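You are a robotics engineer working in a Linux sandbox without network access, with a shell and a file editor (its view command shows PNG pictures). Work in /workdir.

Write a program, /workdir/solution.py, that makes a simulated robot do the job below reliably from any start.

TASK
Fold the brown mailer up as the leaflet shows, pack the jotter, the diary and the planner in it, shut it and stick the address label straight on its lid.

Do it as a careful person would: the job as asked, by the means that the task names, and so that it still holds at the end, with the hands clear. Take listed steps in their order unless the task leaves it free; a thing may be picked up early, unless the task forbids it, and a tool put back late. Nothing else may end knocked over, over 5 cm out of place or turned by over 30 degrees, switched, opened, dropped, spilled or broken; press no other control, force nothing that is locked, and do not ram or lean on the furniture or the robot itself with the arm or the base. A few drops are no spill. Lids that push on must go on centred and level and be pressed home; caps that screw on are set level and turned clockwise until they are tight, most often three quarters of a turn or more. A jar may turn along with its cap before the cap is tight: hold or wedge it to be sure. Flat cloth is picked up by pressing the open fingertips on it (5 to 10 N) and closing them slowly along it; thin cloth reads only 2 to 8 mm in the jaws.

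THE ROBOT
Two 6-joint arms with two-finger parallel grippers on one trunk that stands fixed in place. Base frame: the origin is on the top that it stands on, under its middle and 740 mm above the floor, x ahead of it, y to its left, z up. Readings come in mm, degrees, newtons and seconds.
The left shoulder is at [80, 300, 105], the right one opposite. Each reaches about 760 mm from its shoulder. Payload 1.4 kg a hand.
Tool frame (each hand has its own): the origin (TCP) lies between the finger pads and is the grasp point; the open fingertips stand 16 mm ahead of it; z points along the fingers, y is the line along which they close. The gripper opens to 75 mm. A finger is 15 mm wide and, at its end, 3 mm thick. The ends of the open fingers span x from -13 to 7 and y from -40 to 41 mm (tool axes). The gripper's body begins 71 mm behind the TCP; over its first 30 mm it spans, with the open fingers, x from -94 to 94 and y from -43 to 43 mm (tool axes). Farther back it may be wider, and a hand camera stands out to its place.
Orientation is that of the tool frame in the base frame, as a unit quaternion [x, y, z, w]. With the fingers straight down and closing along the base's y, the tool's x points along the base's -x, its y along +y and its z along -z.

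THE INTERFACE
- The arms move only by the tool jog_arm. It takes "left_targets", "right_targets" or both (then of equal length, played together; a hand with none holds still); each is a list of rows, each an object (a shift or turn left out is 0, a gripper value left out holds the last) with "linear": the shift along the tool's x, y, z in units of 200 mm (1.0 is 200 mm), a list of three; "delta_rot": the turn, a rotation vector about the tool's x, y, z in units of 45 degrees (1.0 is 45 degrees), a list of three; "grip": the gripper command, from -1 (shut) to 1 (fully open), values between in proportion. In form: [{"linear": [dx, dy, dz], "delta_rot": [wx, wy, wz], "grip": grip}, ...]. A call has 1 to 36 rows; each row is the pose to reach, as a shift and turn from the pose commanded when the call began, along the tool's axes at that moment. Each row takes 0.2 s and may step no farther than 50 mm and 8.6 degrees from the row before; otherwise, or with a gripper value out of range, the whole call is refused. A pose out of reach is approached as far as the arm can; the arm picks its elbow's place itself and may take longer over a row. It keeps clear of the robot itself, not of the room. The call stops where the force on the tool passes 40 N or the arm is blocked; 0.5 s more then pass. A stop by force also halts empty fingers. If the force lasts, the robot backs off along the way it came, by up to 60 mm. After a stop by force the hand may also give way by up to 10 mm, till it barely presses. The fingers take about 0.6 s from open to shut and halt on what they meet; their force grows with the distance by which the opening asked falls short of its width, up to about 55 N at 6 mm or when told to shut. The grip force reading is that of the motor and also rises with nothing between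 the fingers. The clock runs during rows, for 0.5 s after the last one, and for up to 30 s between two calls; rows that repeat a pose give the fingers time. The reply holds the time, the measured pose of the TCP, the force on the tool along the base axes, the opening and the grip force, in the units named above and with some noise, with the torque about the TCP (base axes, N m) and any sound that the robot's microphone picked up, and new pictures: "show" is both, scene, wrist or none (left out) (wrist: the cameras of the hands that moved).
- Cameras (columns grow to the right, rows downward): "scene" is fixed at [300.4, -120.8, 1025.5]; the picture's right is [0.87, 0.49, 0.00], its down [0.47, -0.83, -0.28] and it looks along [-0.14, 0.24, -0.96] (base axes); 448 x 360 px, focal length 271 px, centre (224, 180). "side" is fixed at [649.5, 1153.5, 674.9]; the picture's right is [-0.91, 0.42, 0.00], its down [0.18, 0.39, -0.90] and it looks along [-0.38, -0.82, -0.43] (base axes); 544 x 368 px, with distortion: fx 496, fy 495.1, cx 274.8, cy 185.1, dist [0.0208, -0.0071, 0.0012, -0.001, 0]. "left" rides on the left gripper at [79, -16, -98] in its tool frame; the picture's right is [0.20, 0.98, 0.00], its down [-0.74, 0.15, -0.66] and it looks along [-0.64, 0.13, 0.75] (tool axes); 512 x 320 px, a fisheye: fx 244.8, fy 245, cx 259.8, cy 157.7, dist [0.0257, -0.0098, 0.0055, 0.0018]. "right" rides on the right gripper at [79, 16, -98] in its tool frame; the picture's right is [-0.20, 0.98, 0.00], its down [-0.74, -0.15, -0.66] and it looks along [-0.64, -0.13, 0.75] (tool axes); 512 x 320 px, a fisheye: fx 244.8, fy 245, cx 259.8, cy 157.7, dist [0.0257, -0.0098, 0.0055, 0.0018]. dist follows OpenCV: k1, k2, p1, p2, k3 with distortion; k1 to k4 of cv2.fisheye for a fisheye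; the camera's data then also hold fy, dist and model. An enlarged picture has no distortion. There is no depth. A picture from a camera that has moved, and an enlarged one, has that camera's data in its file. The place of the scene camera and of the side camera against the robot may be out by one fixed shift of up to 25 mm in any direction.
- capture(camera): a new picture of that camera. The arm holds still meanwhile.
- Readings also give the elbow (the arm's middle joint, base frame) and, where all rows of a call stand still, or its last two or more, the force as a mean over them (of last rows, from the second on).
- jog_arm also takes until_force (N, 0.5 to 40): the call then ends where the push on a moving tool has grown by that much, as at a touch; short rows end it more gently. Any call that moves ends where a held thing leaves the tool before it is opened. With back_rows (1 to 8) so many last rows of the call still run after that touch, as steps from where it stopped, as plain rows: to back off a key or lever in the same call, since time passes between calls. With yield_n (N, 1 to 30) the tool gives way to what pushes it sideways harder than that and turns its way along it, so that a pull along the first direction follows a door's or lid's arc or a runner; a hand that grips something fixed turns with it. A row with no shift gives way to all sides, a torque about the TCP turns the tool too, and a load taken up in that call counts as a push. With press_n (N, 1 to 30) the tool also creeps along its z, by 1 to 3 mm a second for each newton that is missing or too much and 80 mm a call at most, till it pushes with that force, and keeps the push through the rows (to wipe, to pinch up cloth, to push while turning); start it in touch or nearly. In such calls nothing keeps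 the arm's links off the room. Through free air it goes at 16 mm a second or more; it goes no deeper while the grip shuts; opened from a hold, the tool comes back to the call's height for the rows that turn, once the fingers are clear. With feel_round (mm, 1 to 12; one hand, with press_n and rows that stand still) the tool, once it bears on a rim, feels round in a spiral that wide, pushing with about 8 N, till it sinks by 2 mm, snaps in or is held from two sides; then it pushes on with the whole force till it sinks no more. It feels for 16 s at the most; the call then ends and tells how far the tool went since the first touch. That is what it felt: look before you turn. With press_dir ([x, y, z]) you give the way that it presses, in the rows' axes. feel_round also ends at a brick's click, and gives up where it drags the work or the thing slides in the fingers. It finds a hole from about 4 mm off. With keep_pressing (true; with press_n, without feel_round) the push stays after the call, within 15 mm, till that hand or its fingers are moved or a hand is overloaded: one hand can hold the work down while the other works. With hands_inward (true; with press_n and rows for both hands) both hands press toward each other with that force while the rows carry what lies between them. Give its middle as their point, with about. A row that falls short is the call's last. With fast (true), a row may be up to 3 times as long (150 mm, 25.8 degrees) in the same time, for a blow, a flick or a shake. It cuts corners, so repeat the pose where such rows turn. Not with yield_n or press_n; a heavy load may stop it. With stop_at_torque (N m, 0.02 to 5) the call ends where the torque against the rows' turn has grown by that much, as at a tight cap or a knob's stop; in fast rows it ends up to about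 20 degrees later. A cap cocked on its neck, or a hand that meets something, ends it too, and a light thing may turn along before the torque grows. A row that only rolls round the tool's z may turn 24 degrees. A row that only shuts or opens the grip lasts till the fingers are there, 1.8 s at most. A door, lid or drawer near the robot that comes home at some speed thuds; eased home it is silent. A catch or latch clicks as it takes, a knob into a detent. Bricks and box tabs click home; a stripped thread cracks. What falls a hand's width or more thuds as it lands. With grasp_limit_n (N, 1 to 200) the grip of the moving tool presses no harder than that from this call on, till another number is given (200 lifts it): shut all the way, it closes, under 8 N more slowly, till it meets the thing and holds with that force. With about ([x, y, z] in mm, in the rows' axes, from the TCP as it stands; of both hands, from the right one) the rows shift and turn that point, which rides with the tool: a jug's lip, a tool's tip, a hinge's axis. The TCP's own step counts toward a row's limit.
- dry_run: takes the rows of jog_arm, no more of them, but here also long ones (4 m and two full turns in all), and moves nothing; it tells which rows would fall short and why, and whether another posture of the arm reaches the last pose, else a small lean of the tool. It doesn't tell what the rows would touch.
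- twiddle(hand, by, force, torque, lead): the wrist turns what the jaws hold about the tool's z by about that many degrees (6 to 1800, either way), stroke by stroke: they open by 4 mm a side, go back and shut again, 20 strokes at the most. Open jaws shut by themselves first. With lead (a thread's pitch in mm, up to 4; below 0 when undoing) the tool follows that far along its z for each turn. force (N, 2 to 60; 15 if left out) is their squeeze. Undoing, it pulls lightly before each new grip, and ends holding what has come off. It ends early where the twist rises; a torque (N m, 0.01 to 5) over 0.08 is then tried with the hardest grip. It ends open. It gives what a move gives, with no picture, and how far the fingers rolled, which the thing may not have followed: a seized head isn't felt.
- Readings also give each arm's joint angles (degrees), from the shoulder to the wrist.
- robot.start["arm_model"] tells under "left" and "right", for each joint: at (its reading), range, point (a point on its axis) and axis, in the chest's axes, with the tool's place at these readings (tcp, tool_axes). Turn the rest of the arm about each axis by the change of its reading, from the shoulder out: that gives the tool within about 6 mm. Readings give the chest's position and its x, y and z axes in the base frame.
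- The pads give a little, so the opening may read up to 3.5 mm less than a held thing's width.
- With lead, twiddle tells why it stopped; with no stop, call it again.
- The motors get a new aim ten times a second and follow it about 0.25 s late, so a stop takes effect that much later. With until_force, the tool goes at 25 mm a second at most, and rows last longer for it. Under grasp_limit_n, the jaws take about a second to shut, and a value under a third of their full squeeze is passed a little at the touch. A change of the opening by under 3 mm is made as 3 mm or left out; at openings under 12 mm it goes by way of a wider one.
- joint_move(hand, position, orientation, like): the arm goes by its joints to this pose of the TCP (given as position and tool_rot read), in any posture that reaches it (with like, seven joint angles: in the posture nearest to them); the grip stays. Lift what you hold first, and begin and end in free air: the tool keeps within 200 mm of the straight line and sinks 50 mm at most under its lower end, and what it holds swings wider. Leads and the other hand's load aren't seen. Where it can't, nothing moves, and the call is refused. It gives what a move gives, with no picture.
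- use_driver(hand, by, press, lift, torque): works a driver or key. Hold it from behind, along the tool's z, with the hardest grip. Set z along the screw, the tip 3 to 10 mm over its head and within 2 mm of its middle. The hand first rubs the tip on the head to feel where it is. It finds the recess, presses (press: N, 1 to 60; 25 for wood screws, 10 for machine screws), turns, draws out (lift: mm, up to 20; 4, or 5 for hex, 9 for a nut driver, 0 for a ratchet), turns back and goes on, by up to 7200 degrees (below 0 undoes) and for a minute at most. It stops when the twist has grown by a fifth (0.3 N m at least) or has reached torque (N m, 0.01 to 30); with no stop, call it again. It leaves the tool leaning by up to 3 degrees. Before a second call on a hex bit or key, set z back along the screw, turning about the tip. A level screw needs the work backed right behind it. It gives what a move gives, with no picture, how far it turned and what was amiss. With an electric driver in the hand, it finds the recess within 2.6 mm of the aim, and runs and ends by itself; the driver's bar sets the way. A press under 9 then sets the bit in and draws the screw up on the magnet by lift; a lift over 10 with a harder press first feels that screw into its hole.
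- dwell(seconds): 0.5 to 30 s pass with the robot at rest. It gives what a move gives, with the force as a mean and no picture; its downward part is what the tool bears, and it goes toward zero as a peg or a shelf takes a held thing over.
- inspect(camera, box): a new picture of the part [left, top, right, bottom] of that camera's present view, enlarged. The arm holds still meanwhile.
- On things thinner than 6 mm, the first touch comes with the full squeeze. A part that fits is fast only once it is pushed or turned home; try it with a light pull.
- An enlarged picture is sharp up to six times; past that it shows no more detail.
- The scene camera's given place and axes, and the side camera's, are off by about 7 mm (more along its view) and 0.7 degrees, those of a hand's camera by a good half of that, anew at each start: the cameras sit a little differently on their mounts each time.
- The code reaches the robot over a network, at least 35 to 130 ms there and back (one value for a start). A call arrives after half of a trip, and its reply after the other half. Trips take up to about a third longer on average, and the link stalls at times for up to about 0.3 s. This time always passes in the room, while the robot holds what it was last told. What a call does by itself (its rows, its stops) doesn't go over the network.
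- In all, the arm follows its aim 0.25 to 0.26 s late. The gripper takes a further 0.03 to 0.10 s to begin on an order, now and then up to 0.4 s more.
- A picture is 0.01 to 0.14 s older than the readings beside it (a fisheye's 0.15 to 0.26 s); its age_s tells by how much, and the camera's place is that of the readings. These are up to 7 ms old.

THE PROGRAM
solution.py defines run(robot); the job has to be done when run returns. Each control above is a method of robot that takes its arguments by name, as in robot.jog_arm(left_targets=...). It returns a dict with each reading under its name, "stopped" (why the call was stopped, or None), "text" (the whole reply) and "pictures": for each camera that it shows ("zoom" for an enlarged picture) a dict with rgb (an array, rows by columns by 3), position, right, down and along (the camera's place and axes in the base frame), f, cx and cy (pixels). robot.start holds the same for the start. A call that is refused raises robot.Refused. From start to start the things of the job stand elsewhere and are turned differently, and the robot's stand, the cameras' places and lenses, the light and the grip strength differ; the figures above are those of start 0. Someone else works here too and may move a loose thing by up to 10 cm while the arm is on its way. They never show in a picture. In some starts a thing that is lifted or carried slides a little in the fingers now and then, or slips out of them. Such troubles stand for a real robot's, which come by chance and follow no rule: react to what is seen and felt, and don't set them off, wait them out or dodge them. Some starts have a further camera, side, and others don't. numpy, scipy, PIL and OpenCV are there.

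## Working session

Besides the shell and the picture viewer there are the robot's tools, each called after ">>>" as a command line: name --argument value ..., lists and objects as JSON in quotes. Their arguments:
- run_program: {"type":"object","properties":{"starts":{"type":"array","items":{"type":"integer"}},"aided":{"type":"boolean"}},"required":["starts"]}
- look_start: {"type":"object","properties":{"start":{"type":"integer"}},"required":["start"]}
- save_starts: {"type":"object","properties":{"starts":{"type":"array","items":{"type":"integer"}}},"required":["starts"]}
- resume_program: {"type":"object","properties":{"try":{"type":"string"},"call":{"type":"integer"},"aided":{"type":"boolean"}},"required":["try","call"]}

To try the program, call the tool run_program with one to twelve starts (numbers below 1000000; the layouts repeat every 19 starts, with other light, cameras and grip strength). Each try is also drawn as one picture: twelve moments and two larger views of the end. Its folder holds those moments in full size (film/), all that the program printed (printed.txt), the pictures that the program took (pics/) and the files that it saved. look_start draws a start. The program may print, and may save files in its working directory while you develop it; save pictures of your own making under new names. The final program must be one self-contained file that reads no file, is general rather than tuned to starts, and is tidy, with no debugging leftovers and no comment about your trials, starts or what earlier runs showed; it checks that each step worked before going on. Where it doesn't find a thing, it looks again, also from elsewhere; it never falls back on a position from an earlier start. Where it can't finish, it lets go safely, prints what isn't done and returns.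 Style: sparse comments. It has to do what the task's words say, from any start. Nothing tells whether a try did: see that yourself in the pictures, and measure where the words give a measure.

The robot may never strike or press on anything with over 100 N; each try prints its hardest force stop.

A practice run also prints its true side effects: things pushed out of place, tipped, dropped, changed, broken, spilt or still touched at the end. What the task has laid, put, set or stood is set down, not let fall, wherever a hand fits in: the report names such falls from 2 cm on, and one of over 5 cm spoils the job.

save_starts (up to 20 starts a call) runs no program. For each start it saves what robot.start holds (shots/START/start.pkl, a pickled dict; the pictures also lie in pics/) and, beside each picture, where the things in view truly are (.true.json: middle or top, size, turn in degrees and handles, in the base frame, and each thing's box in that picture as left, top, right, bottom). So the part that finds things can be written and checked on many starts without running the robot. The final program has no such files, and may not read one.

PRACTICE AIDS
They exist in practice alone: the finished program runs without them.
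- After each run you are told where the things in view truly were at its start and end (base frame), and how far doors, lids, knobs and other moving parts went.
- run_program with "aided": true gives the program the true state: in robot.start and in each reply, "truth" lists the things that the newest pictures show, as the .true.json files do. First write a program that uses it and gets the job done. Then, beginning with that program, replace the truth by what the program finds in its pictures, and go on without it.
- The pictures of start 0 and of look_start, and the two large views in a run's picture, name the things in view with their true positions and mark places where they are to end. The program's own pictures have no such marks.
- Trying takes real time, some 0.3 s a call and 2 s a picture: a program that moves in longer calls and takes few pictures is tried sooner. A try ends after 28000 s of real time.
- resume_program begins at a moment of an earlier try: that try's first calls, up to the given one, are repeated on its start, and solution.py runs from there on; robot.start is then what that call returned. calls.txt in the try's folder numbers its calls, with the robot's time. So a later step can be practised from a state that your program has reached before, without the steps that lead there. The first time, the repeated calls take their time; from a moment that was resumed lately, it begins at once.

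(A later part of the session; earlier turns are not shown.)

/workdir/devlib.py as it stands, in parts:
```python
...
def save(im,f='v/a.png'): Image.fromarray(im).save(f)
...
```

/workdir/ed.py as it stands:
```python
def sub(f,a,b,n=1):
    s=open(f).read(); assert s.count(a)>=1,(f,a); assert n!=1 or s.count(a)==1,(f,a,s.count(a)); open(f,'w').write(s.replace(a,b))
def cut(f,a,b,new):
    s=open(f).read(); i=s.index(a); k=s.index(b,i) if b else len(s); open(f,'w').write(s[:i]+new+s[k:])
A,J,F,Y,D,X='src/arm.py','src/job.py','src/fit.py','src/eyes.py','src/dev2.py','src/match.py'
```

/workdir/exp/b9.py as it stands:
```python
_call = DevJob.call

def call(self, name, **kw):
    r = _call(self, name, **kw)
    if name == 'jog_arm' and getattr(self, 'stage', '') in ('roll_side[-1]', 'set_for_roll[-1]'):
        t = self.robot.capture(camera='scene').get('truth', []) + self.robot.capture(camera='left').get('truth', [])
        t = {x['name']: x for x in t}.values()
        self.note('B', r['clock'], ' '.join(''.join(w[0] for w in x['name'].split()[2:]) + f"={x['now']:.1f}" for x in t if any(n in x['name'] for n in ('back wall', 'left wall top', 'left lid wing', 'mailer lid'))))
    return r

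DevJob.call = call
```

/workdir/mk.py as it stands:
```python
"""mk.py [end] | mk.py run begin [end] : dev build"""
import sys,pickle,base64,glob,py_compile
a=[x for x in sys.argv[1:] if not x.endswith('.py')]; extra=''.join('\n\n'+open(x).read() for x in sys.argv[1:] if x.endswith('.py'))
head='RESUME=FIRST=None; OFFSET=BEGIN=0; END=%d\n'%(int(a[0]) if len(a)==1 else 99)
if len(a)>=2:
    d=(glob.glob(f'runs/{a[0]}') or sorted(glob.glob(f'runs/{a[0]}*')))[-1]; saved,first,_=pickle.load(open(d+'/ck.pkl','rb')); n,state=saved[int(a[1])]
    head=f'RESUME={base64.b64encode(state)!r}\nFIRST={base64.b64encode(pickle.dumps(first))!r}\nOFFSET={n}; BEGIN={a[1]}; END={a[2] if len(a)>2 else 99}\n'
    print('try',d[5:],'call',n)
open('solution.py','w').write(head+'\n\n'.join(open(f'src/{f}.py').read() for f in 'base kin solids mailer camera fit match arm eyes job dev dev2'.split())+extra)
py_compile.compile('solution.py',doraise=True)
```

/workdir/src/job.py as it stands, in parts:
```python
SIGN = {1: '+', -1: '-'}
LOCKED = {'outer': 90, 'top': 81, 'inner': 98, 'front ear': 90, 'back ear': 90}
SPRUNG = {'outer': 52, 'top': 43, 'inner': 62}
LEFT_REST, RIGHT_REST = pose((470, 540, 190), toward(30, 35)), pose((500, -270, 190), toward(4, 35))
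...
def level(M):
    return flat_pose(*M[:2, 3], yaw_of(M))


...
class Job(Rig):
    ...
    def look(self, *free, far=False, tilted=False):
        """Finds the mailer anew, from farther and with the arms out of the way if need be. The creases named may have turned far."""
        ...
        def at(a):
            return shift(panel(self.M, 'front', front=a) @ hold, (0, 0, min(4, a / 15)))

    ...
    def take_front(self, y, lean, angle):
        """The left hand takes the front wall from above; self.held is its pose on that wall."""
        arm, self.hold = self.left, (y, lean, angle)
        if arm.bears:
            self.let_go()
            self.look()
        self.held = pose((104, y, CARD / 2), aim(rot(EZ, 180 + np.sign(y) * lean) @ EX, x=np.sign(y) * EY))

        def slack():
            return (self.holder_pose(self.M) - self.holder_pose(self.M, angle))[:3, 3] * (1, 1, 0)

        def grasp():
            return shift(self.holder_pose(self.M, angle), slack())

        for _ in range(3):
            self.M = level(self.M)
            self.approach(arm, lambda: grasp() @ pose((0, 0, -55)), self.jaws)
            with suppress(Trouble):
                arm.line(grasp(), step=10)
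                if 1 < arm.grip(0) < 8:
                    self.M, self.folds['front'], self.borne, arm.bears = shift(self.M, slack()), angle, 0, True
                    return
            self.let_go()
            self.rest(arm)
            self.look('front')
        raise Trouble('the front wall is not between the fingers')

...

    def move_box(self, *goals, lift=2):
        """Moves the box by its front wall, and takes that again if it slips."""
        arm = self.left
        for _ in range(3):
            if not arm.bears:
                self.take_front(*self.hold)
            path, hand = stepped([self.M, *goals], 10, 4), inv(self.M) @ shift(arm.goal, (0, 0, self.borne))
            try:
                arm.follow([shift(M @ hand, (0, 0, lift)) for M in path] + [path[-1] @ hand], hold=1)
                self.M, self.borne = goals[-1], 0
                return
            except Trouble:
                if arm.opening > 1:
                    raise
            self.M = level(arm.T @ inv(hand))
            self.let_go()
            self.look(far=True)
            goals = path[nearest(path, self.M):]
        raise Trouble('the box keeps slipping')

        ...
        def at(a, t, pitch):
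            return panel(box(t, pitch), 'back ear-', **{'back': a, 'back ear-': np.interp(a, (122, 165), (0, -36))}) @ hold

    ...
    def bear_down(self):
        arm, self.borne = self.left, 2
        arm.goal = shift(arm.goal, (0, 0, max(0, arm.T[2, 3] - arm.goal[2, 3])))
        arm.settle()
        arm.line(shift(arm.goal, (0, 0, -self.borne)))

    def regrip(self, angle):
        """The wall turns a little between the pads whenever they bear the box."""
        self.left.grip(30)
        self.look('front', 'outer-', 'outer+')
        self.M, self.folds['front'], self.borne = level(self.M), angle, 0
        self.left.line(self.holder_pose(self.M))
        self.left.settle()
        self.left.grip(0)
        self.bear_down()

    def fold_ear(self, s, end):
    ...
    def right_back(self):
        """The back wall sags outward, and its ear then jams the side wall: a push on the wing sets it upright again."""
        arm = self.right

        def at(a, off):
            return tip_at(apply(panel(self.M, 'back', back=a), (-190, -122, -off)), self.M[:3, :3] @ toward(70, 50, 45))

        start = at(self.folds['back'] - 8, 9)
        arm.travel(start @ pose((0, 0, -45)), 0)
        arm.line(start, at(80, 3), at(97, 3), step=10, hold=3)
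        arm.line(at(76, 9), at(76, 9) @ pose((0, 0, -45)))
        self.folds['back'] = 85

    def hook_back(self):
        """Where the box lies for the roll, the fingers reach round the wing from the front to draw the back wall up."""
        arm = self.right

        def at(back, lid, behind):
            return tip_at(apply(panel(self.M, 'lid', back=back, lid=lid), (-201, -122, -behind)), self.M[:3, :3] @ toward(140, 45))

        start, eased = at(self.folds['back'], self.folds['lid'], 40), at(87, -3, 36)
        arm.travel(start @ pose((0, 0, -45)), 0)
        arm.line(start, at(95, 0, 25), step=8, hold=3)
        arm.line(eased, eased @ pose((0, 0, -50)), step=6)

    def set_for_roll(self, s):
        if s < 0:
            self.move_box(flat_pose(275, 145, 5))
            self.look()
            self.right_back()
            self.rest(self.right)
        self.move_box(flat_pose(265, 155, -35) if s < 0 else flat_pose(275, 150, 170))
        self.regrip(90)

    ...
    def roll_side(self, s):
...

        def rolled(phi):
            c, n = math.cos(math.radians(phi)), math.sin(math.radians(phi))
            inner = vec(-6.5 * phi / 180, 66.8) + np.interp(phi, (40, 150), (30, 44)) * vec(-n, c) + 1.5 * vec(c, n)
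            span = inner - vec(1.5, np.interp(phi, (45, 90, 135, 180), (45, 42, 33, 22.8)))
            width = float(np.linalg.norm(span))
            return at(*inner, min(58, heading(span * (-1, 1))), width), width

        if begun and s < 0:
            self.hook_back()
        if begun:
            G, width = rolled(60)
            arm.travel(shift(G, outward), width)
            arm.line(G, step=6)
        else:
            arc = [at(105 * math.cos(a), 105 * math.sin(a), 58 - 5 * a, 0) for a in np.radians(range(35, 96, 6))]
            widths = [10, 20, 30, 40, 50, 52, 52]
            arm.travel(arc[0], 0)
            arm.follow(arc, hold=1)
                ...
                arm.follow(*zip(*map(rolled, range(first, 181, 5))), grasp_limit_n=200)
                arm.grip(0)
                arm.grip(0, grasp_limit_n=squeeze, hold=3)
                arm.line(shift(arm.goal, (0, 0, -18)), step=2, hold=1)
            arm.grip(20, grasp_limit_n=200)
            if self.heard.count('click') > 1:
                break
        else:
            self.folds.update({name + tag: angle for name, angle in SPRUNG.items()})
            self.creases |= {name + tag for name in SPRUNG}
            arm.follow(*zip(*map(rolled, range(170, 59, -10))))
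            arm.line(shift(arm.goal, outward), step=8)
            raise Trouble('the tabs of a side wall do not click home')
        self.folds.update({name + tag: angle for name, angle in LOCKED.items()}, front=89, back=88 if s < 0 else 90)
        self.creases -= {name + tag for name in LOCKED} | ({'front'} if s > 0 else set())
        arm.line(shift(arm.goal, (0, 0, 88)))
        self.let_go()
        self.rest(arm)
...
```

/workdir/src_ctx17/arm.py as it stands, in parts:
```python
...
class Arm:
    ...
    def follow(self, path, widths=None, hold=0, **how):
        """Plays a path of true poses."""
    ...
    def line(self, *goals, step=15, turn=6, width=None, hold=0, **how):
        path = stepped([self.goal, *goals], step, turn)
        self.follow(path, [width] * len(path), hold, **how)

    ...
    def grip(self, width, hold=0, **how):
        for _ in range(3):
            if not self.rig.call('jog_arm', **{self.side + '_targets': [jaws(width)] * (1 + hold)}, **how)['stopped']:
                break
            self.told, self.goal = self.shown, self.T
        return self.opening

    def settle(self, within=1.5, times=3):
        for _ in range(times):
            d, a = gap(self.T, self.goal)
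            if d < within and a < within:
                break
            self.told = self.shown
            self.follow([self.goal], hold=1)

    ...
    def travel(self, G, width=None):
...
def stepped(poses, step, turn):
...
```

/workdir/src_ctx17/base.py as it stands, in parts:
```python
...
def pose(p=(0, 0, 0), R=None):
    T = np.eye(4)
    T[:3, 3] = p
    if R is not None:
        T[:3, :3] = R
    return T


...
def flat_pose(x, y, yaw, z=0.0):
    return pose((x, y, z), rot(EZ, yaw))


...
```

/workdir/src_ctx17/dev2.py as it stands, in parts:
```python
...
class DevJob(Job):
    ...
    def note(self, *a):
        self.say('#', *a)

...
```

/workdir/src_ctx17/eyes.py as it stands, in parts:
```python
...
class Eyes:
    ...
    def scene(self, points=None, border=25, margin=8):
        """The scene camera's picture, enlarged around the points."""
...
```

>>> resume_program --try "096_start195" --call 200 --aided true

```text
start 195: the program ran to its end; ended at 625 s after 44 calls; force stops 0; side effects: none; picture: runs/098_start195/film.png
truly, at the start (base frame, mm): brown mailer middle [212.0, 170.0, 2.0], turned 85.0 degrees; jotter middle [317.0, -94.0, 8.0], turned 109.0 degrees; brown mailer inside top [208.0, 170.0, 3.0], turned 85.0 degrees; diary middle [195.0, -138.0, 8.0], turned 87.0 degrees; planner middle [74.0, -103.0, 8.0], turned 85.0 degrees; address label middle [176.0, 510.0, 75.0], turned 111.0 degrees; brown mailer right front ear middle [313.0, 283.0, 2.0], turned to -0.0 degrees (shut 90.0, open 0.0); spare roller middle [258.0, -300.0, 17.0], turned 90.0 degrees; brown mailer front wall middle [303.0, 162.0, 2.0], turned to 0.0 degrees (shut 90.0, open 0.0); brown mailer right outer wall middle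 [224.0, 300.0, 2.0], turned to -0.0 degrees (shut 90.0, open 0.0); brown mailer right wall top middle [227.0, 336.0, 2.0], turned to 0.0 degrees (shut 90.0, open 0.0); brown mailer right inner wall middle [230.0, 371.0, 2.0], turned to 0.0 degrees (shut 90.0, open 0.0); nylon spacer middle [198.0, -450.0, 122.0], turned 90.0 degrees; rubber roller middle [198.0, -450.0, 145.0], turned 90.0 degrees; worn roller middle [198.0, -450.0, 99.0], turned 90.0 degrees; steel collar middle [198.0, -450.0, 167.0], turned 90.0 degrees
truly, at the end (base frame, mm): brown mailer middle [260.0, 157.0, 2.0], turned 55.0 degrees; jotter middle [349.0, -222.0, 8.0], turned 179.0 degrees; brown mailer inside top [257.0, 159.0, 3.0], turned 55.0 degrees; diary middle [348.0, -321.0, 8.0], turned 0.0 degrees; planner middle [348.0, -415.0, 8.0], turned -1.0 degrees; address label middle [176.0, 510.0, 75.0], turned 111.0 degrees; brown mailer right front ear middle [382.0, 219.0, 33.0], turned to -11.3 degrees (shut 90.0, open 0.0); brown mailer front wall middle [308.0, 123.0, 34.0], turned to 90.2 degrees (shut 90.0, open 0.0); brown mailer right outer wall middle [335.0, 264.0, 2.0], turned to 0.4 degrees (shut 90.0, open 0.0); brown mailer right wall top middle [356.0, 294.0, 2.0], turned to 1.1 degrees (shut 90.0, open 0.0); brown mailer right lid wing middle [261.0, 291.0, 123.0], turned to 0.4 degrees (shut 90.0, open 0.0); brown mailer right back ear middle [275.0, 293.0, 32.0], turned to -12.2 degrees (shut 90.0, open 0.0); brown mailer right inner wall middle [376.0, 322.0, 4.0], turned to 1.1 degrees (shut 90.0, open 0.0); brown mailer back wall middle [211.0, 191.0, 34.0], turned to 87.9 degrees (shut 90.0, open 0.0); brown mailer lid middle [198.0, 200.0, 122.0], turned to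 -12.6 degrees (shut 90.0, open 0.0); brown mailer left wall top middle [205.0, 79.0, 67.0], turned to 80.2 degrees (shut 90.0, open 0.0)
truly, parts that move: brown mailer right front ear turns from 90 (shut) to 0 (open) degrees: -0 at the start, -11.3 to -0 on the way, -11.3 at the end; brown mailer front wall turns from 90 (shut) to 0 (open) degrees: 0 at the start, 0 to 90.7 on the way, 90.2 at the end; brown mailer right outer wall turns from 90 (shut) to 0 (open) degrees: -0 at the start, -0 to 0.8 on the way, 0.4 at the end; brown mailer right wall top turns from 90 (shut) to 0 (open) degrees: 0 at the start, 0 to 1.2 on the way, 1.1 at the end; brown mailer right inner wall turns from 90 (shut) to 0 (open) degrees: 0 at the start, 0 to 1.2 on the way, 1.1 at the end; brown mailer right back ear turns from 90 (shut) to 0 (open) degrees: -12.2 at the start, -12.2 to -12.2 on the way, -12.2 at the end; brown mailer back wall turns from 90 (shut) to 0 (open) degrees: 75.8 at the start, 75.8 to 87.9 on the way, 87.9 at the end; brown mailer left front ear turns from 90 (shut) to 0 (open) degrees: 97.3 at the start, 89.5 to 97.5 on the way, 89.6 at the end
```

```bash
cd /workdir; cat runs/098_start195/log.txt | sed -E 's/ F \[.*//' | grep "#" | cut -c1-150 | head -70
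```

```text
[200] #### stage 10 roll_side[-1] 08:52:12
[201] # look 202 was (266,156,0) -35 t0,0 is (266,155,0) -35 t-0,0 f=90 fe+=-11 fe-=97 b=83 l=-12 be+=-12 | m10 err (-0,0,-0) 0 t0,-0 
[204] # B 585.1 lwt=1.3 bw=83.1
[207] # B 587.6 lwt=1.3
[210] # B 591.0 lwt=11.1 llw=1.7
[213] # B 593.9 lwt=13.5 llw=1.7
[216] # B 602.1 lwt=77.4 bw=83.7
[219] # B 603.9 lwt=77.3 bw=83.7
[222] # B 605.8 lwt=77.3 bw=83.7
[225] # B 608.8 lwt=81.0 bw=87.6
[228] # B 610.2 lwt=80.3 bw=87.8
[231] # B 612.4 lwt=80.3 llw=1.7
[234] # B 614.0 lwt=80.2 llw=1.7
[237] # B 615.7 lwt=80.2 llw=1.7 l=-12.6
[240] # B 622.9 bw=87.9 l=-12.6 lwt=80.2
[243] # B 624.3 bw=87.9 l=-12.6 lwt=80.2
[244] # look 245 was (266,155,0) -34 t0,0 is (267,156,0) -35 t-0,0 f=90 fe+=-11 b=88 l=-13 be+=-12 o-=89 t-=80 | m10 err (-0,-0,-0) -0 t0,-0 
```

```bash
cd /workdir && python3 - <<'EOF'
from ed import *
sub(J, '''        start, eased = at(self.folds['back'], self.folds['lid'], 40), at(87, -3, 36)
''', '''        self.creases.add('back')
        self.look('back')
        self.creases.remove('back')
        start, eased = at(self.folds['back'], self.folds['lid'], 40), at(87, -3, 36)
''')
sub(J, '''        arm.line(eased, eased @ pose((0, 0, -50)), step=6)
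''', '''        arm.line(eased, eased @ pose((0, 0, -50)), step=6)
        self.folds.update(back=86, lid=-6)
''')
EOF
sed -n '/def attempt/,$p' src/job.py | head -80
cat exp/b9.py > exp/b9s.py; cat >> exp/b9s.py <<'EOF'

def right_back(self):
    self.folds['back'] = 85

DevJob.right_back = right_back
_hook = Job.hook_back
def hook_back(self):
    _hook(self)
    self.note('hooked')
DevJob.hook_back = hook_back
EOF
python3 mk.py 096_start195 9 11 exp/b9s.py
```

```text
    def attempt(self, step, *args):
        """After a trouble the hands are freed, except one that still holds the mailer or the label, and the step begins anew."""
        for tries_left in (2, 1, 0):
            try:
                return step(*args)
            except Trouble as trouble:
                self.note('TROUBLE', str(trouble)[:200])
                if not tries_left:
                    raise
            self.free(self.right)
            if not (self.pinch or self.left.bears and self.left.opening > 1):
                self.free(self.left)
            if self.edge:
                with suppress(Trouble):
                    self.look(far=True)

    def plan(self):
        """The parts of the job, each with its steps."""
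        def side(s):
            return [(self.hold_for, s), (self.fold_ear, s, 'back'), (self.fold_ear, s, 'front'),
                    (self.raise_flap, s), (self.set_for_roll, s), (self.roll_side, s)]

        return {
            'making room for the blank': [(self.survey,), (self.clear_table,)],
            'raising the front and back walls': [(self.raise_front,), (self.set_front,), (self.raise_back,)],
            'folding the side walls': side(-1) + side(1),
            'packing the books': [(self.set_for_packing,)] + [(self.pack, name, layer) for layer, name in enumerate(COVERS)],
            'shutting the lid': [(self.fold_tuck,), (self.fold_wing, 1), (self.fold_wing, -1), (self.set_for_closing,), (self.shut,)],
            'sticking the label on': [(self.turn_box,), (self.fetch_label,), (self.lay_label,), (self.press_label,), (self.check_label,)],
        }
try 096_start195 call 186
```

>>> resume_program --try "096_start195" --call 186 --aided true

```text
start 195: the program ran to its end; ended at 840 s after 324 calls; force stops 0; side effects: none; picture: runs/099_start195/film.png
truly, at the start (base frame, mm): brown mailer middle [212.0, 170.0, 2.0], turned 85.0 degrees; jotter middle [317.0, -94.0, 8.0], turned 109.0 degrees; brown mailer inside top [208.0, 170.0, 3.0], turned 85.0 degrees; diary middle [195.0, -138.0, 8.0], turned 87.0 degrees; planner middle [74.0, -103.0, 8.0], turned 85.0 degrees; address label middle [176.0, 510.0, 75.0], turned 111.0 degrees; brown mailer right front ear middle [313.0, 283.0, 2.0], turned to -0.0 degrees (shut 90.0, open 0.0); spare roller middle [258.0, -300.0, 17.0], turned 90.0 degrees; brown mailer front wall middle [303.0, 162.0, 2.0], turned to 0.0 degrees (shut 90.0, open 0.0); brown mailer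 right outer wall middle [224.0, 300.0, 2.0], turned to -0.0 degrees (shut 90.0, open 0.0); brown mailer right wall top middle [227.0, 336.0, 2.0], turned to 0.0 degrees (shut 90.0, open 0.0); brown mailer right inner wall middle [230.0, 371.0, 2.0], turned to 0.0 degrees (shut 90.0, open 0.0); nylon spacer middle [198.0, -450.0, 122.0], turned 90.0 degrees; rubber roller middle [198.0, -450.0, 145.0], turned 90.0 degrees; worn roller middle [198.0, -450.0, 99.0], turned 90.0 degrees; steel collar middle [198.0, -450.0, 167.0], turned 90.0 degrees
truly, at the end (base frame, mm): brown mailer middle [264.0, 161.0, 2.0], turned 55.0 degrees; jotter middle [349.0, -222.0, 8.0], turned 179.0 degrees; brown mailer inside top [261.0, 163.0, 3.0], turned 55.0 degrees; diary middle [348.0, -321.0, 8.0], turned 0.0 degrees; planner middle [348.0, -415.0, 8.0], turned -1.0 degrees; address label middle [176.0, 510.0, 75.0], turned 111.0 degrees; spare roller middle [258.0, -300.0, 17.0], turned 90.0 degrees; brown mailer right inner wall middle [381.0, 325.0, 4.0], turned to 0.9 degrees (shut 90.0, open 0.0); brown mailer right wall top middle [360.0, 297.0, 2.0], turned to 0.8 degrees (shut 90.0, open 0.0); brown mailer right lid wing middle [251.0, 306.0, 118.0], turned to 0.3 degrees (shut 90.0, open 0.0); brown mailer right back ear middle [277.0, 299.0, 31.0], turned to -12.1 degrees (shut 90.0, open 0.0); spindle nut middle [198.0, -450.0, 191.0], turned 90.0 degrees; bronze bush middle [198.0, -450.0, 178.0], turned 90.0 degrees; steel collar middle [198.0, -450.0, 167.0], turned 90.0 degrees; rubber roller middle [198.0, -450.0, 145.0], turned 90.0 degrees; nylon spacer middle [198.0, -450.0, 122.0], turned 90.0 degrees
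truly, parts that move: brown mailer right front ear turns from 90 (shut) to 0 (open) degrees: -0 at the start, -11.6 to -0 on the way, -11.6 at the end; brown mailer front wall turns from 90 (shut) to 0 (open) degrees: 0 at the start, 0 to 91.3 on the way, 89.3 at the end; brown mailer right outer wall turns from 90 (shut) to 0 (open) degrees: -0 at the start, -0 to 2.1 on the way, 0.6 at the end; brown mailer right wall top turns from 90 (shut) to 0 (open) degrees: 0 at the start, 0 to 1.2 on the way, 0.8 at the end; brown mailer right inner wall turns from 90 (shut) to 0 (open) degrees: 0 at the start, 0 to 1.2 on the way, 0.9 at the end; brown mailer right back ear turns from 90 (shut) to 0 (open) degrees: -12.2 at the start, -12.2 to -12.1 on the way, -12.1 at the end; brown mailer back wall turns from 90 (shut) to 0 (open) degrees: 75.8 at the start, 74.4 to 82 on the way, 81 at the end; brown mailer left front ear turns from 90 (shut) to 0 (open) degrees: 97.3 at the start, 89.6 to 97.5 on the way, 90 at the end
EXC
```

```bash
cd /workdir; cat runs/099_start195/log.txt | sed -E 's/ F \[.*//' | grep "#" | cut -c1-150 | head -90
```

```text
[186] #### stage 9 set_for_roll[-1] 08:54:02
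[189] # B 545.5 bw=75.8 l=-14.2
[190] # look 191 was (275,145,0) 5 t0,0 is (277,145,0) 5 t-0,-0 f=86 fe+=-11 fe-=97 b=76 l=-14 be+=-12 | m4 err (-0,1,-0) 0 t0,0 l=11
[193] # B 549.6 bw=77.4 l=-14.2
[196] # B 550.9 bw=77.4 l=-14.2
[199] # look 200 was (265,155,0) -35 t0,0 is (267,155,0) -35 t-0,-0 f=86 fe+=-11 fe-=97 b=77 l=-14 be+=-12 | m24 err (0,0,-0) 0 t0,0 l=10
[202] # B 554.2 bw=77.4 l=-14.2
[205] # B 555.8 bw=77.4 l=-14.2
[208] # B 557.1 bw=77.0 l=-14.4
[211] # B 558.3 bw=77.0 l=-14.4
[211] #### stage 10 roll_side[-1] 08:54:23
[214] # look 215 was (267,155,0) -35 t0,0 is (267,155,0) -34 t-0,-0 f=90 fe+=-11 fe-=97 b=77 l=-14 be+=-12 | m24 err (-0,0,-0) 0 t0,0 l=10
[217] # B 569.1 bw=77.0 lwt=1.3
[220] # B 571.5 lwt=1.3
[223] # B 574.8 lwt=10.1 llw=-9.6
[226] # B 577.2 lwt=13.3 llw=-9.6
[229] # B 585.3 lwt=53.7 bw=78.8
[232] # B 587.1 lwt=55.8 bw=79.9
[235] # B 588.9 lwt=55.5 bw=80.8
[238] # B 591.9 lwt=60.0 bw=81.5
[241] # B 593.2 lwt=54.9 bw=81.7
[244] # B 595.5 lwt=58.2 bw=81.6
[247] # B 596.9 lwt=59.2 bw=81.7
[250] # B 598.6 lwt=59.2 bw=81.8
[253] # B 602.1 lwt=60.7 bw=81.9
[256] # B 603.4 lwt=55.4 bw=82.0
[259] # B 606.9 lwt=58.9 bw=81.6
[262] # B 608.3 lwt=59.3 bw=81.7
[265] # B 610.0 lwt=59.4 bw=81.8
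[268] # B 613.0 lwt=60.7 bw=81.9
[271] # B 614.3 lwt=55.1 bw=82.0
[274] # B 618.8 lwt=57.8 bw=81.6
[277] # B 620.1 lwt=58.6 bw=81.7
[280] # B 621.9 lwt=58.9 bw=81.8
[283] # B 624.9 lwt=60.7 bw=81.9
[286] # B 626.3 lwt=55.2 bw=81.9
[289] # B 629.6 lwt=32.0 llw=-9.6
[292] # B 632.4 lwt=31.9 llw=-9.5
[292] # TROUBLE the tabs of a side wall do not click home
[295] # B 633.7 lwt=31.9 llw=-9.5
[298] # B 635.3 lwt=31.9
[301] # B 642.9 bw=81.2 l=-15.8
[303] # look 304 was (267,156,0) -34 t0,0 is (268,157,0) -35 t-0,0 f=90 fe+=-11 fe-=90 b=81 l=-16 be+=-12 | m19 err (-0,-0,-0) -0 t0,-0 f=-6
[304] # look 305 was (267,157,0) -35 t0,0 is (268,157,0) -35 t-0,0 f=90 fe+=-11 fe-=90 b=81 l=-16 be+=-12 | m19 err (-1,-0,-0) -0 t0,-0 f=-7
[305] # look 306 was (267,157,0) -35 t0,0 is (268,157,0) -35 t-0,0 f=90 fe+=-11 fe-=90 b=81 l=-16 be+=-12 | m10 err (-0,-0,-0) -0 t0,-0 f=-7
[308] # B 646.5 bw=81.2 l=-15.8
[311] # B 653.8 llw=-9.5 bw=81.2 lwt=31.9
[314] # B 658.3 llw=-11.3 lwt=31.9
[317] # B 662.3 llw=-11.3 lwt=31.9 bw=74.5
[317] # hooked
[320] # B 663.9 llw=-11.3 lwt=31.9 bw=74.5
[323] # B 669.7 lwt=31.9
[326] # B 672.9 lwt=31.6 llw=-11.3
[329] # B 678.8 lwt=38.4 bw=75.6
[332] # B 680.2 lwt=40.7 bw=76.3
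[335] # B 682.0 lwt=41.8 bw=77.1
[338] # B 685.0 lwt=48.7 bw=78.4
[341] # B 686.9 lwt=52.5 bw=79.4
[344] # B 689.7 lwt=54.9 bw=80.9
[347] # B 690.9 lwt=56.8 bw=81.2
[350] # B 692.6 lwt=57.5 bw=81.5
[353] # B 695.6 lwt=58.9 bw=81.7
[356] # B 697.0 lwt=53.9 bw=81.7
[359] # B 700.1 lwt=57.7 bw=81.5
[362] # B 701.4 lwt=58.6 bw=81.6
[365] # B 703.3 lwt=59.3 bw=81.7
[368] # B 706.3 lwt=60.7 bw=81.8
[371] # B 707.6 lwt=55.3 bw=81.9
[374] # B 713.2 lwt=58.2 bw=81.6
[377] # B 714.5 lwt=58.9 bw=81.7
[380] # B 716.3 lwt=59.0 bw=81.8
[383] # B 719.3 lwt=60.7 bw=81.9
[386] # B 720.7 lwt=55.4 bw=82.0
[389] # B 724.0 lwt=32.0 llw=-11.2
[392] # B 726.8 lwt=31.8 llw=-11.2
[392] # TROUBLE the tabs of a side wall do not click home
[395] # B 728.2 lwt=31.8 llw=-11.2
[398] # B 729.7 lwt=31.8
[401] # B 737.3 bw=81.3 l=-16.1
[403] # look 404 was (268,157,0) -35 t0,0 is (269,158,0) -35 t-0,0 f=90 fe+=-12 fe-=90 b=81 l=-16 be+=-12 | m20 err (-1,-0,-0) 0 t0,-0 f=-7
[404] # look 405 was (269,159,0) -35 t0,0 is (269,158,0) -35 t-0,0 f=90 fe+=-12 fe-=90 b=81 l=-16 be+=-12 | m20 err (-1,0,-0) -0 t0,-0 f=-7
[405] # look 406 was (269,159,0) -35 t0,0 is (269,158,0) -35 t-0,0 f=90 fe+=-12 fe-=90 b=81 l=-16 be+=-12 | m11 err (-1,0,-0) -0 t0,-0 f=-7
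[408] # B 741.1 bw=81.3 l=-16.1
[411] # B 748.2 llw=-11.1 bw=81.3 lwt=31.8
[414] # B 752.7 llw=-11.4 lwt=31.8
[417] # B 756.7 llw=-11.4 lwt=31.8 bw=74.4
[417] # hooked
[420] # B 758.3 llw=-11.4 lwt=31.8 bw=74.4
[423] # B 764.4 lwt=31.8
[426] # B 767.6 lwt=31.6 llw=-11.3
```

```bash
cd /workdir && ls runs/099_start195/pics | tail -5; grep -n "^\[30[6-9]\]\|^\[31[0-7]\]" runs/099_start195/log.txt | cut -c1-150; cat fp.py; python3 - <<'EOF'
from PIL import Image
import glob
fs=sorted(glob.glob('runs/099_start195/pics/*scene.png'))
print(len(fs), fs[38:50])
EOF
```

```text
545_left.png
547_scene.json
547_scene.png
548_left.json
548_left.png
82:[306] r 646.5 [500, -269, 190] e [0, 1, 0] 0 F [-1, 1, 0] o 0.0 
83:[308] # B 646.5 bw=81.2 l=-15.8
84:[309] r 653.8 [97, 93, 161] e [2, 0, -1] 0 F [0, 2, 1] o 0.0 
85:[311] # B 653.8 llw=-9.5 bw=81.2 lwt=31.9
86:[312] r 658.3 [142, 87, 154] e [1, 0, -2] 1 F [0, 1, -1] o 0.0 
87:[314] # B 658.3 llw=-11.3 lwt=31.9
88:[315] r 662.3 [123, 73, 183] e [1, 1, -1] 1 F [0, 2, 0] o 0.0 
89:[317] # B 662.3 llw=-11.3 lwt=31.9 bw=74.5
90:[317] # hooked
"""fp.py RUN from to [cols] [width]: the pictures of a final run between these calls"""
import sys,glob,os
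import numpy as np,cv2
from PIL import Image
d='/workdir/runs/'+sys.argv[1]; a,b=int(sys.argv[2]),int(sys.argv[3]); cols=int(sys.argv[4]) if len(sys.argv)>4 else 4; W=int(sys.argv[5]) if len(sys.argv)>5 else 320
calls=[l.split() for l in open(d+'/calls.txt') if l[0].isdigit()]
fs=sorted([f for f in glob.glob(d+'/pics/*.png') if not os.path.basename(f).startswith('000')],key=lambda z:int(os.path.basename(z).split('_')[0]))
cs=[c for c in calls if c[3] in('inspect','capture')]
ims=[]
for c,f in zip(cs,fs[len(fs)-len(cs):]):
    if a<=int(c[0])<=b:
        im=np.array(Image.open(f).convert('RGB')); im=cv2.resize(im,(W,int(W*im.shape[0]/im.shape[1])),interpolation=cv2.INTER_AREA)
        cv2.putText(im,f'{c[0]} {c[1]}',(4,14),0,0.45,(255,255,0),1); ims.append(im)
h=max(i.shape[0] for i in ims); out=np.zeros((h*((len(ims)+cols-1)//cols),W*cols,3),'u1')
for k,i in enumerate(ims): out[k//cols*h:k//cols*h+i.shape[0],k%cols*W:k%cols*W+W]=i
Image.fromarray(out).save('/workdir/v/a.png'); print(len(ims),out.shape)
103 ['runs/099_start195/pics/351_scene.png', 'runs/099_start195/pics/354_scene.png', 'runs/099_start195/pics/357_scene.png', 'runs/099_start195/pics/360_scene.png', 'runs/099_start195/pics/363_scene.png', 'runs/099_start195/pics/366_scene.png', 'runs/099_start195/pics/369_scene.png', 'runs/099_start195/pics/372_scene.png', 'runs/099_start195/pics/375_scene.png', 'runs/099_start195/pics/378_scene.png', 'runs/099_start195/pics/381_scene.png', 'runs/099_start195/pics/384_scene.png']
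```

```bash
cd /workdir && python3 - <<'EOF'
from PIL import Image
import glob,os
fs=sorted(glob.glob('runs/099_start195/pics/3[01]*_*.png'))
print([os.path.basename(f) for f in fs])
ims=[]
for n in (311,314,317):
    for cam in ('scene','left'):
        c=[f for f in fs if f.endswith(cam+'.png') and n<=int(os.path.basename(f)[:3])<=n+1]
        im=Image.open(c[0]).convert('RGB')
        if cam=='scene': im=im.crop((170,60,310,200)).resize((420,420),Image.LANCZOS)
        else: im=im.resize((672,420))
        ims.append(im)
out=Image.new('RGB',(1092,1260))
for k,im in enumerate(ims): out.paste(im,((k%2)*420,(k//2)*420))
out.save('v/a.png')
EOF
```

```text
['300_left.png', '302_scene.png', '303_left.png', '305_scene.png', '306_left.png', '308_scene.png', '309_left.png', '311_scene.png', '312_left.png', '314_scene.png', '315_left.png', '317_scene.png', '318_left.png']
```

View /workdir/v/a.png

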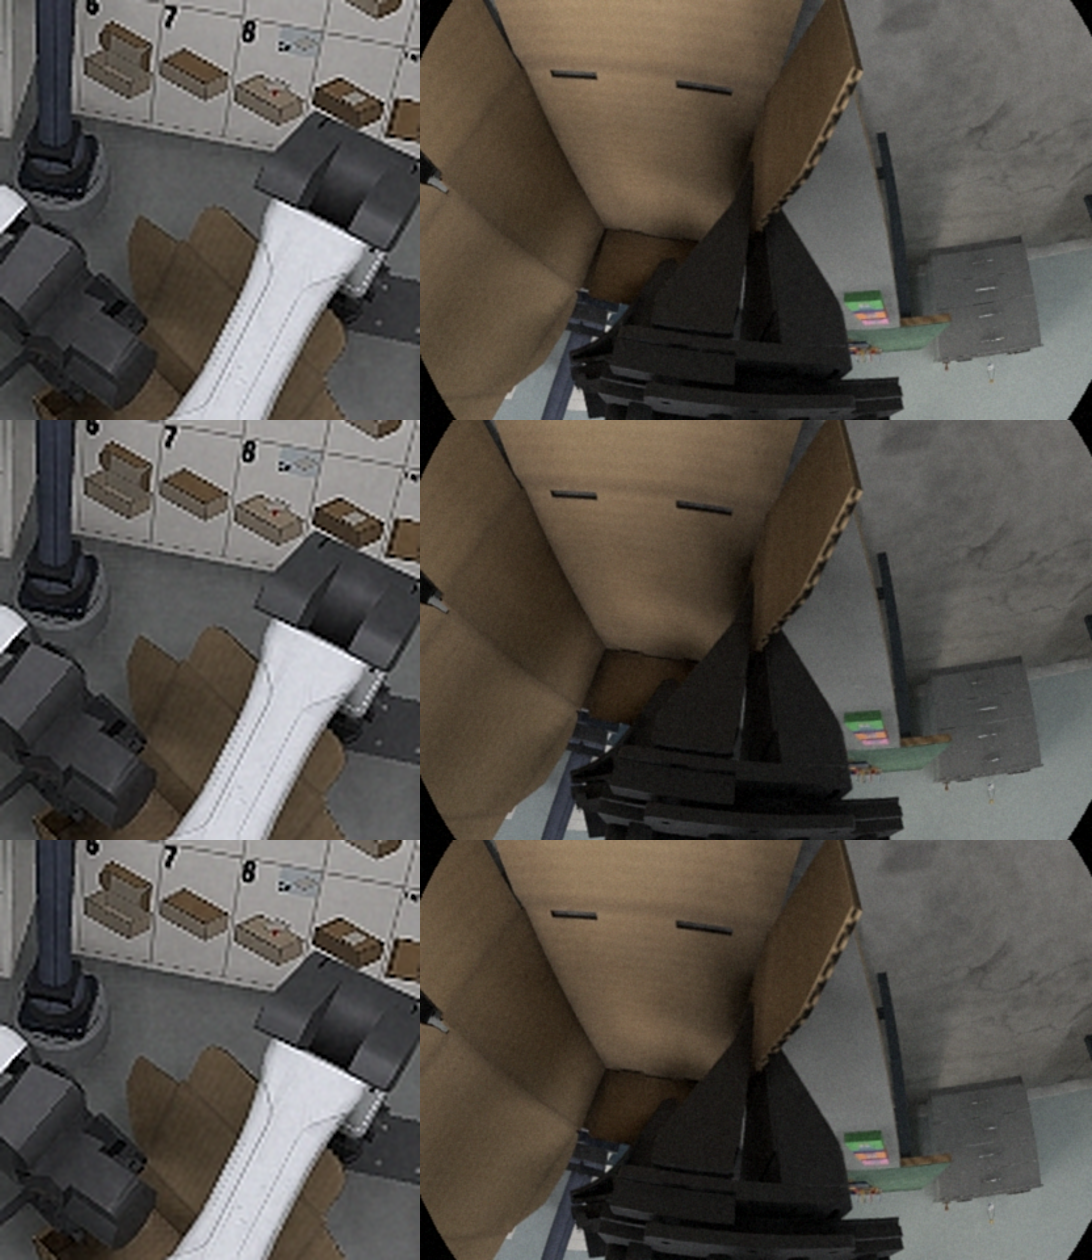

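```bash
cd /workdir && python3 - <<'EOF'
import glob,os
from PIL import Image
d='runs/099_start195'
calls=[l.split() for l in open(d+'/calls.txt') if l[0].isdigit()]
fs=sorted([f for f in glob.glob(d+'/pics/*.png') if not os.path.basename(f).startswith('000')],key=lambda z:int(os.path.basename(z).split('_')[0]))
cs=[c for c in calls if c[3] in('inspect','capture')]
ims=[]
for c,f in zip(cs[::-1],fs[::-1]):
    if 305<=int(c[0])<=317 and 'scene' in f: 
        print(c[:4],f); ims.append(Image.open(f).convert('RGB').crop((150,70,290,210)).resize((380,380),Image.LANCZOS))
ims=ims[::-1]
out=Image.new('RGB',(380*len(ims),380))
for k,im in enumerate(ims): out.paste(im,(k*380,0))
out.save('v/a.png')
EOF
```

```text
['316', '662.5', 's', 'capture'] runs/099_start195/pics/354_scene.png
['313', '658.5', 's', 'capture'] runs/099_start195/pics/351_scene.png
['310', '653.9', 's', 'capture'] runs/099_start195/pics/348_scene.png
['307', '646.7', 's', 'capture'] runs/099_start195/pics/345_scene.png
```

View /workdir/v/a.png

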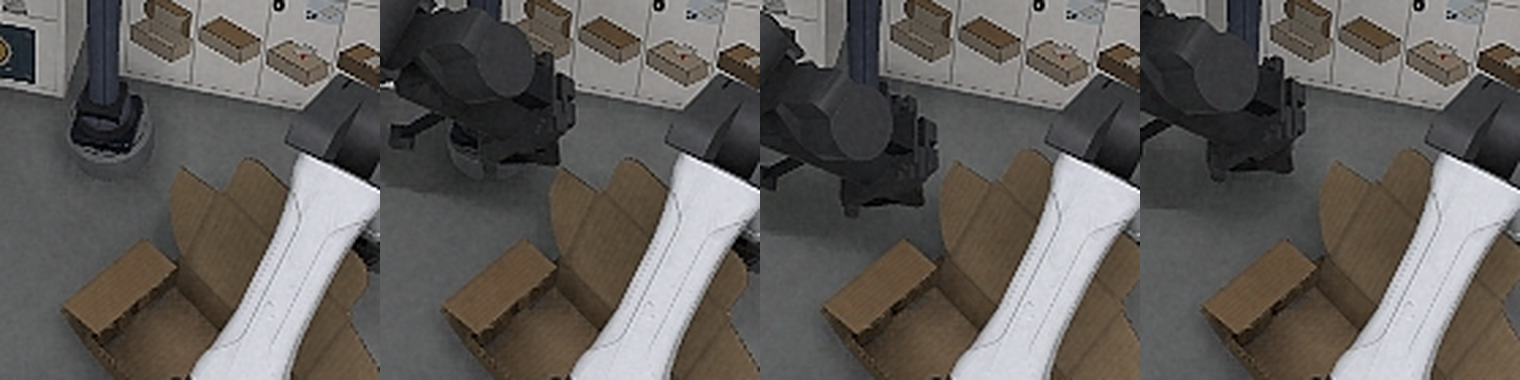

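```bash
cd /workdir && python3 - <<'EOF'
from ed import *
cut(J, "    def hook_back(self):", "    def set_for_roll(self, s):", "")
sub(J, '''        start = at(self.folds['back'] - 8, 9)
        arm.travel(start @ pose((0, 0, -45)), 0)
        arm.line(start, at(80, 3), at(97, 3), step=10, hold=3)
''', '''        arm.travel(at(60, 9) @ pose((0, 0, -45)), 0)
        arm.line(at(60, 9), at(80, 3), at(97, 3), step=10, hold=3)
''')
sub(J, '''        if begun and s < 0:
            self.hook_back()
''', '')
sub(J, '''        self.look()
        arm, M, tag = self.right, level(self.M), SIGN[s]
        begun, outward = 'inner' + tag in self.creases, 65 * s * M[:3, 1]
''', '''        begun = 'inner' + SIGN[s] in self.creases
        if begun:
            self.set_for_roll(s)
        self.look()
        arm, M, tag = self.right, level(self.M), SIGN[s]
        outward = 65 * s * M[:3, 1]
''')
sub(J, '''            self.folds.update({name + tag: angle for name, angle in SPRUNG.items()})
''', '''            self.folds.update({name + tag: angle for name, angle in SPRUNG.items()}, back=80 if s < 0 else 88)
''')
sub(J, "SPRUNG = {'outer': 52, 'top': 43, 'inner': 62}", "SPRUNG = {'outer': 52, 'top': 38, 'inner': 62}")
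EOF
cat > exp/b9s.py <<'EOF'
def B(self, what):
    t = self.robot.capture(camera='scene').get('truth', [])
    self.note('B', what, ' '.join(''.join(w[0] for w in x['name'].split()[2:]) + f"={x['now']:.1f}" for x in t if any(n in x['name'] for n in ('back wall', 'left wall top', 'left lid wing', 'mailer lid'))))

def right_back(self):
    self.pushes = getattr(self, 'pushes', 0) + 1
    if self.pushes > 1:
        Job.right_back(self)
    self.folds['back'] = 85
    B(self, 'pushed')

def regrip(self, a):
    B(self, 'moved')
    Job.regrip(self, a)
    B(self, 'regripped')

DevJob.right_back, DevJob.regrip = right_back, regrip
EOF
python3 mk.py 096_start195 9 11 exp/b9s.py
```

```text
try 096_start195 call 186
```

>>> resume_program --try "096_start195" --call 186 --aided true

```text
start 195: the program ran to its end; ended at 844 s after 145 calls; force stops 0; side effects: none; picture: runs/100_start195/film.png
truly, at the start (base frame, mm): brown mailer middle [212.0, 170.0, 2.0], turned 85.0 degrees; jotter middle [317.0, -94.0, 8.0], turned 109.0 degrees; brown mailer inside top [208.0, 170.0, 3.0], turned 85.0 degrees; diary middle [195.0, -138.0, 8.0], turned 87.0 degrees; planner middle [74.0, -103.0, 8.0], turned 85.0 degrees; address label middle [176.0, 510.0, 75.0], turned 111.0 degrees; brown mailer right front ear middle [313.0, 283.0, 2.0], turned to -0.0 degrees (shut 90.0, open 0.0); spare roller middle [258.0, -300.0, 17.0], turned 90.0 degrees; brown mailer front wall middle [303.0, 162.0, 2.0], turned to 0.0 degrees (shut 90.0, open 0.0); brown mailer right outer wall middle [224.0, 300.0, 2.0], turned to -0.0 degrees (shut 90.0, open 0.0); brown mailer right wall top middle [227.0, 336.0, 2.0], turned to 0.0 degrees (shut 90.0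, open 0.0); brown mailer right inner wall middle [230.0, 371.0, 2.0], turned to 0.0 degrees (shut 90.0, open 0.0); nylon spacer middle [198.0, -450.0, 122.0], turned 90.0 degrees; rubber roller middle [198.0, -450.0, 145.0], turned 90.0 degrees; worn roller middle [198.0, -450.0, 99.0], turned 90.0 degrees; steel collar middle [198.0, -450.0, 167.0], turned 90.0 degrees
truly, at the end (base frame, mm): brown mailer middle [262.0, 158.0, 2.0], turned 55.0 degrees; jotter middle [349.0, -222.0, 8.0], turned 179.0 degrees; brown mailer inside top [259.0, 161.0, 3.0], turned 55.0 degrees; diary middle [348.0, -321.0, 8.0], turned 0.0 degrees; planner middle [348.0, -415.0, 8.0], turned -1.0 degrees; address label middle [176.0, 510.0, 75.0], turned 111.0 degrees; spare roller middle [258.0, -300.0, 17.0], turned 90.0 degrees; brown mailer right inner wall middle [377.0, 324.0, 3.0], turned to 0.9 degrees (shut 90.0, open 0.0); brown mailer right wall top middle [357.0, 295.0, 2.0], turned to 0.8 degrees (shut 90.0, open 0.0); brown mailer right lid wing middle [256.0, 297.0, 122.0], turned to 0.3 degrees (shut 90.0, open 0.0); spindle nut middle [198.0, -450.0, 191.0], turned 90.0 degrees; bronze bush middle [198.0, -450.0, 178.0], turned 90.0 degrees; steel collar middle [198.0, -450.0, 167.0], turned 90.0 degrees; brown mailer right back ear middle [274.0, 297.0, 32.0], turned to -12.1 degrees (shut 90.0, open 0.0); rubber roller middle [198.0, -450.0, 145.0], turned 90.0 degrees; nylon spacer middle [198.0, -450.0, 122.0], turned 90.0 degrees
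truly, parts that move: brown mailer right front ear turns from 90 (shut) to 0 (open) degrees: -0 at the start, -11.6 to -0 on the way, -11.6 at the end; brown mailer front wall turns from 90 (shut) to 0 (open) degrees: 0 at the start, 0 to 92.3 on the way, 89.3 at the end; brown mailer right outer wall turns from 90 (shut) to 0 (open) degrees: -0 at the start, -0 to 1.2 on the way, 0.5 at the end; brown mailer right wall top turns from 90 (shut) to 0 (open) degrees: 0 at the start, 0 to 1.2 on the way, 0.8 at the end; brown mailer right inner wall turns from 90 (shut) to 0 (open) degrees: 0 at the start, 0 to 1.2 on the way, 0.9 at the end; brown mailer right back ear turns from 90 (shut) to 0 (open) degrees: -12.2 at the start, -12.2 to -12.1 on the way, -12.1 at the end; brown mailer back wall turns from 90 (shut) to 0 (open) degrees: 75.8 at the start, 75.8 to 86.9 on the way, 81.7 at the end; brown mailer left front ear turns from 90 (shut) to 0 (open) degrees: 97.3 at the start, 89.5 to 97.5 on the way, 89.6 at the end
EXC
```

```bash
cd /workdir; cat runs/100_start195/log.txt | sed -E 's/ F \[.*//' | grep "#" | cut -c1-150 | head -50
```

```text
[186] #### stage 9 set_for_roll[-1] 09:03:08
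[188] # look 189 was (275,145,0) 5 t0,0 is (277,145,0) 5 t-0,-0 f=86 fe+=-11 fe-=97 b=76 l=-14 be+=-12 | m4 err (-0,1,-0) 0 t0,0 l=11
[189] # B pushed bw=75.8 l=-14.2
[191] # B moved bw=77.5 l=-14.2
[195] # look 196 was (265,155,0) -35 t0,0 is (267,155,0) -35 t-0,-0 f=86 fe+=-11 fe-=97 b=78 l=-14 be+=-12 | m24 err (-0,0,-0) 0 t0,0 l=10
[200] # B regripped bw=77.2 l=-14.3
[200] #### stage 10 roll_side[-1] 09:03:23
[203] # look 204 was (267,156,0) -35 t0,0 is (267,155,0) -35 t-0,0 f=90 fe+=-11 fe-=97 b=77 l=-14 be+=-12 | m24 err (-0,0,-0) 0 t0,-0 l=9
[229] # TROUBLE the tabs of a side wall do not click home
[235] # look 236 was (267,156,0) -35 t0,0 is (267,156,1) -35 t-1,0 f=90 fe+=-11 fe-=90 b=81 l=-16 be+=-12 | m11 err (-1,1,-1) -0 t1,0 
[237] # look 238 was (275,145,0) 5 t0,0 is (274,144,3) 5 t-1,-1 f=89 fe+=-11 fe-=90 b=81 l=-16 be+=-12 | m6 err (-2,2,-3) -0 t1,1 
[242] # B pushed llw=-1.8 bw=86.4
[245] # B moved bw=85.1 l=-8.1
[247] # look 248 was (265,155,0) -35 t0,0 is (265,152,0) -34 t-0,0 f=89 fe+=-11 fe-=90 b=85 l=-8 be+=-12 | m10 err (-1,-0,-0) -0 t0,-0 f=-5
[251] # B regripped bw=84.3 l=-8.3
[252] # look 253 was (265,152,0) -34 t0,0 is (265,152,0) -34 t-0,-0 f=90 fe+=-11 fe-=90 b=84 l=-8 be+=-12 | m9 err (-1,-0,-0) -0 t0,0 
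[277] # TROUBLE the tabs of a side wall do not click home
[282] # look 283 was (264,153,0) -34 t0,0 is (266,154,0) -35 t-0,0 f=90 fe+=-12 fe-=90 b=82 l=-10 be+=-12 | m10 err (-0,-0,-0) -0 t0,-0 f=-5
[284] # look 285 was (275,145,0) 5 t0,0 is (276,146,1) 5 t-0,-1 f=90 fe+=-12 fe-=90 b=82 l=-10 be+=-12 | m4 err (-1,0,-1) -0 t0,1 
[289] # B pushed llw=-1.8 bw=86.9
[292] # B moved bw=85.9 l=-5.0
[294] # look 295 was (265,155,0) -35 t0,0 is (268,155,0) -34 t-0,-0 f=88 fe+=-12 fe-=90 b=85 l=-5 be+=-12 | m9 err (-0,-0,-0) -0 t0,0 f=-4
[299] # B regripped bw=84.8 l=-5.4
[300] # look 301 was (267,155,0) -34 t0,0 is (267,155,0) -34 t0,-0 f=90 fe+=-12 fe-=90 b=85 l=-5 be+=-12 | m9 err (-0,-0,-0) -0 t-0,0 
[325] # TROUBLE the tabs of a side wall do not click home
[325] # Traceback (most recent call last):
```

```bash
cd /workdir && python3 - <<'EOF'
from ed import *
sub(J, "    def move_box(self, *goals, lift=2):", "    def move_box(self, *goals, lift=2, step=10):")
sub(J, "stepped([self.M, *goals], 10, 4), inv", "stepped([self.M, *goals], step, 0.4 * step), inv")
sub(J, '''        arm.line(at(76, 9), at(76, 9) @ pose((0, 0, -45)))
''', '''        arm.line(at(80, 3), step=3)
        arm.line(at(76, 9), at(76, 9) @ pose((0, 0, -45)))
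''')
sub(J, "        self.move_box(flat_pose(265, 155, -35) if s < 0 else flat_pose(275, 150, 170))", "        self.move_box(flat_pose(265, 155, -35) if s < 0 else flat_pose(275, 150, 170), step=3)  # a jolt lets the back wall sag")
sub(J, '''        self.left.settle()
        self.left.grip(0)
        self.bear_down()
''', '''        self.left.settle()
        self.left.follow([self.left.goal] * 6, [20, 16, 12, 8, 4, 0])
        self.bear_down()
''')
EOF
cat > exp/b9.py <<'EOF'
_call = DevJob.call

def call(self, name, **kw):
    r = _call(self, name, **kw)
    if name == 'jog_arm' and getattr(self, 'stage', '') in ('set_for_roll[-1]',):
        t = self.robot.capture(camera='scene').get('truth', [])
        self.note('B', r['clock'], ' '.join(''.join(w[0] for w in x['name'].split()[2:]) + f"={x['now']:.1f}" for x in t if any(n in x['name'] for n in ('back wall', 'left wall top', 'left lid wing', 'mailer lid'))))
    return r

DevJob.call = call
EOF
python3 mk.py 096_start195 9 10 exp/b9.py
```

```text
try 096_start195 call 186
```

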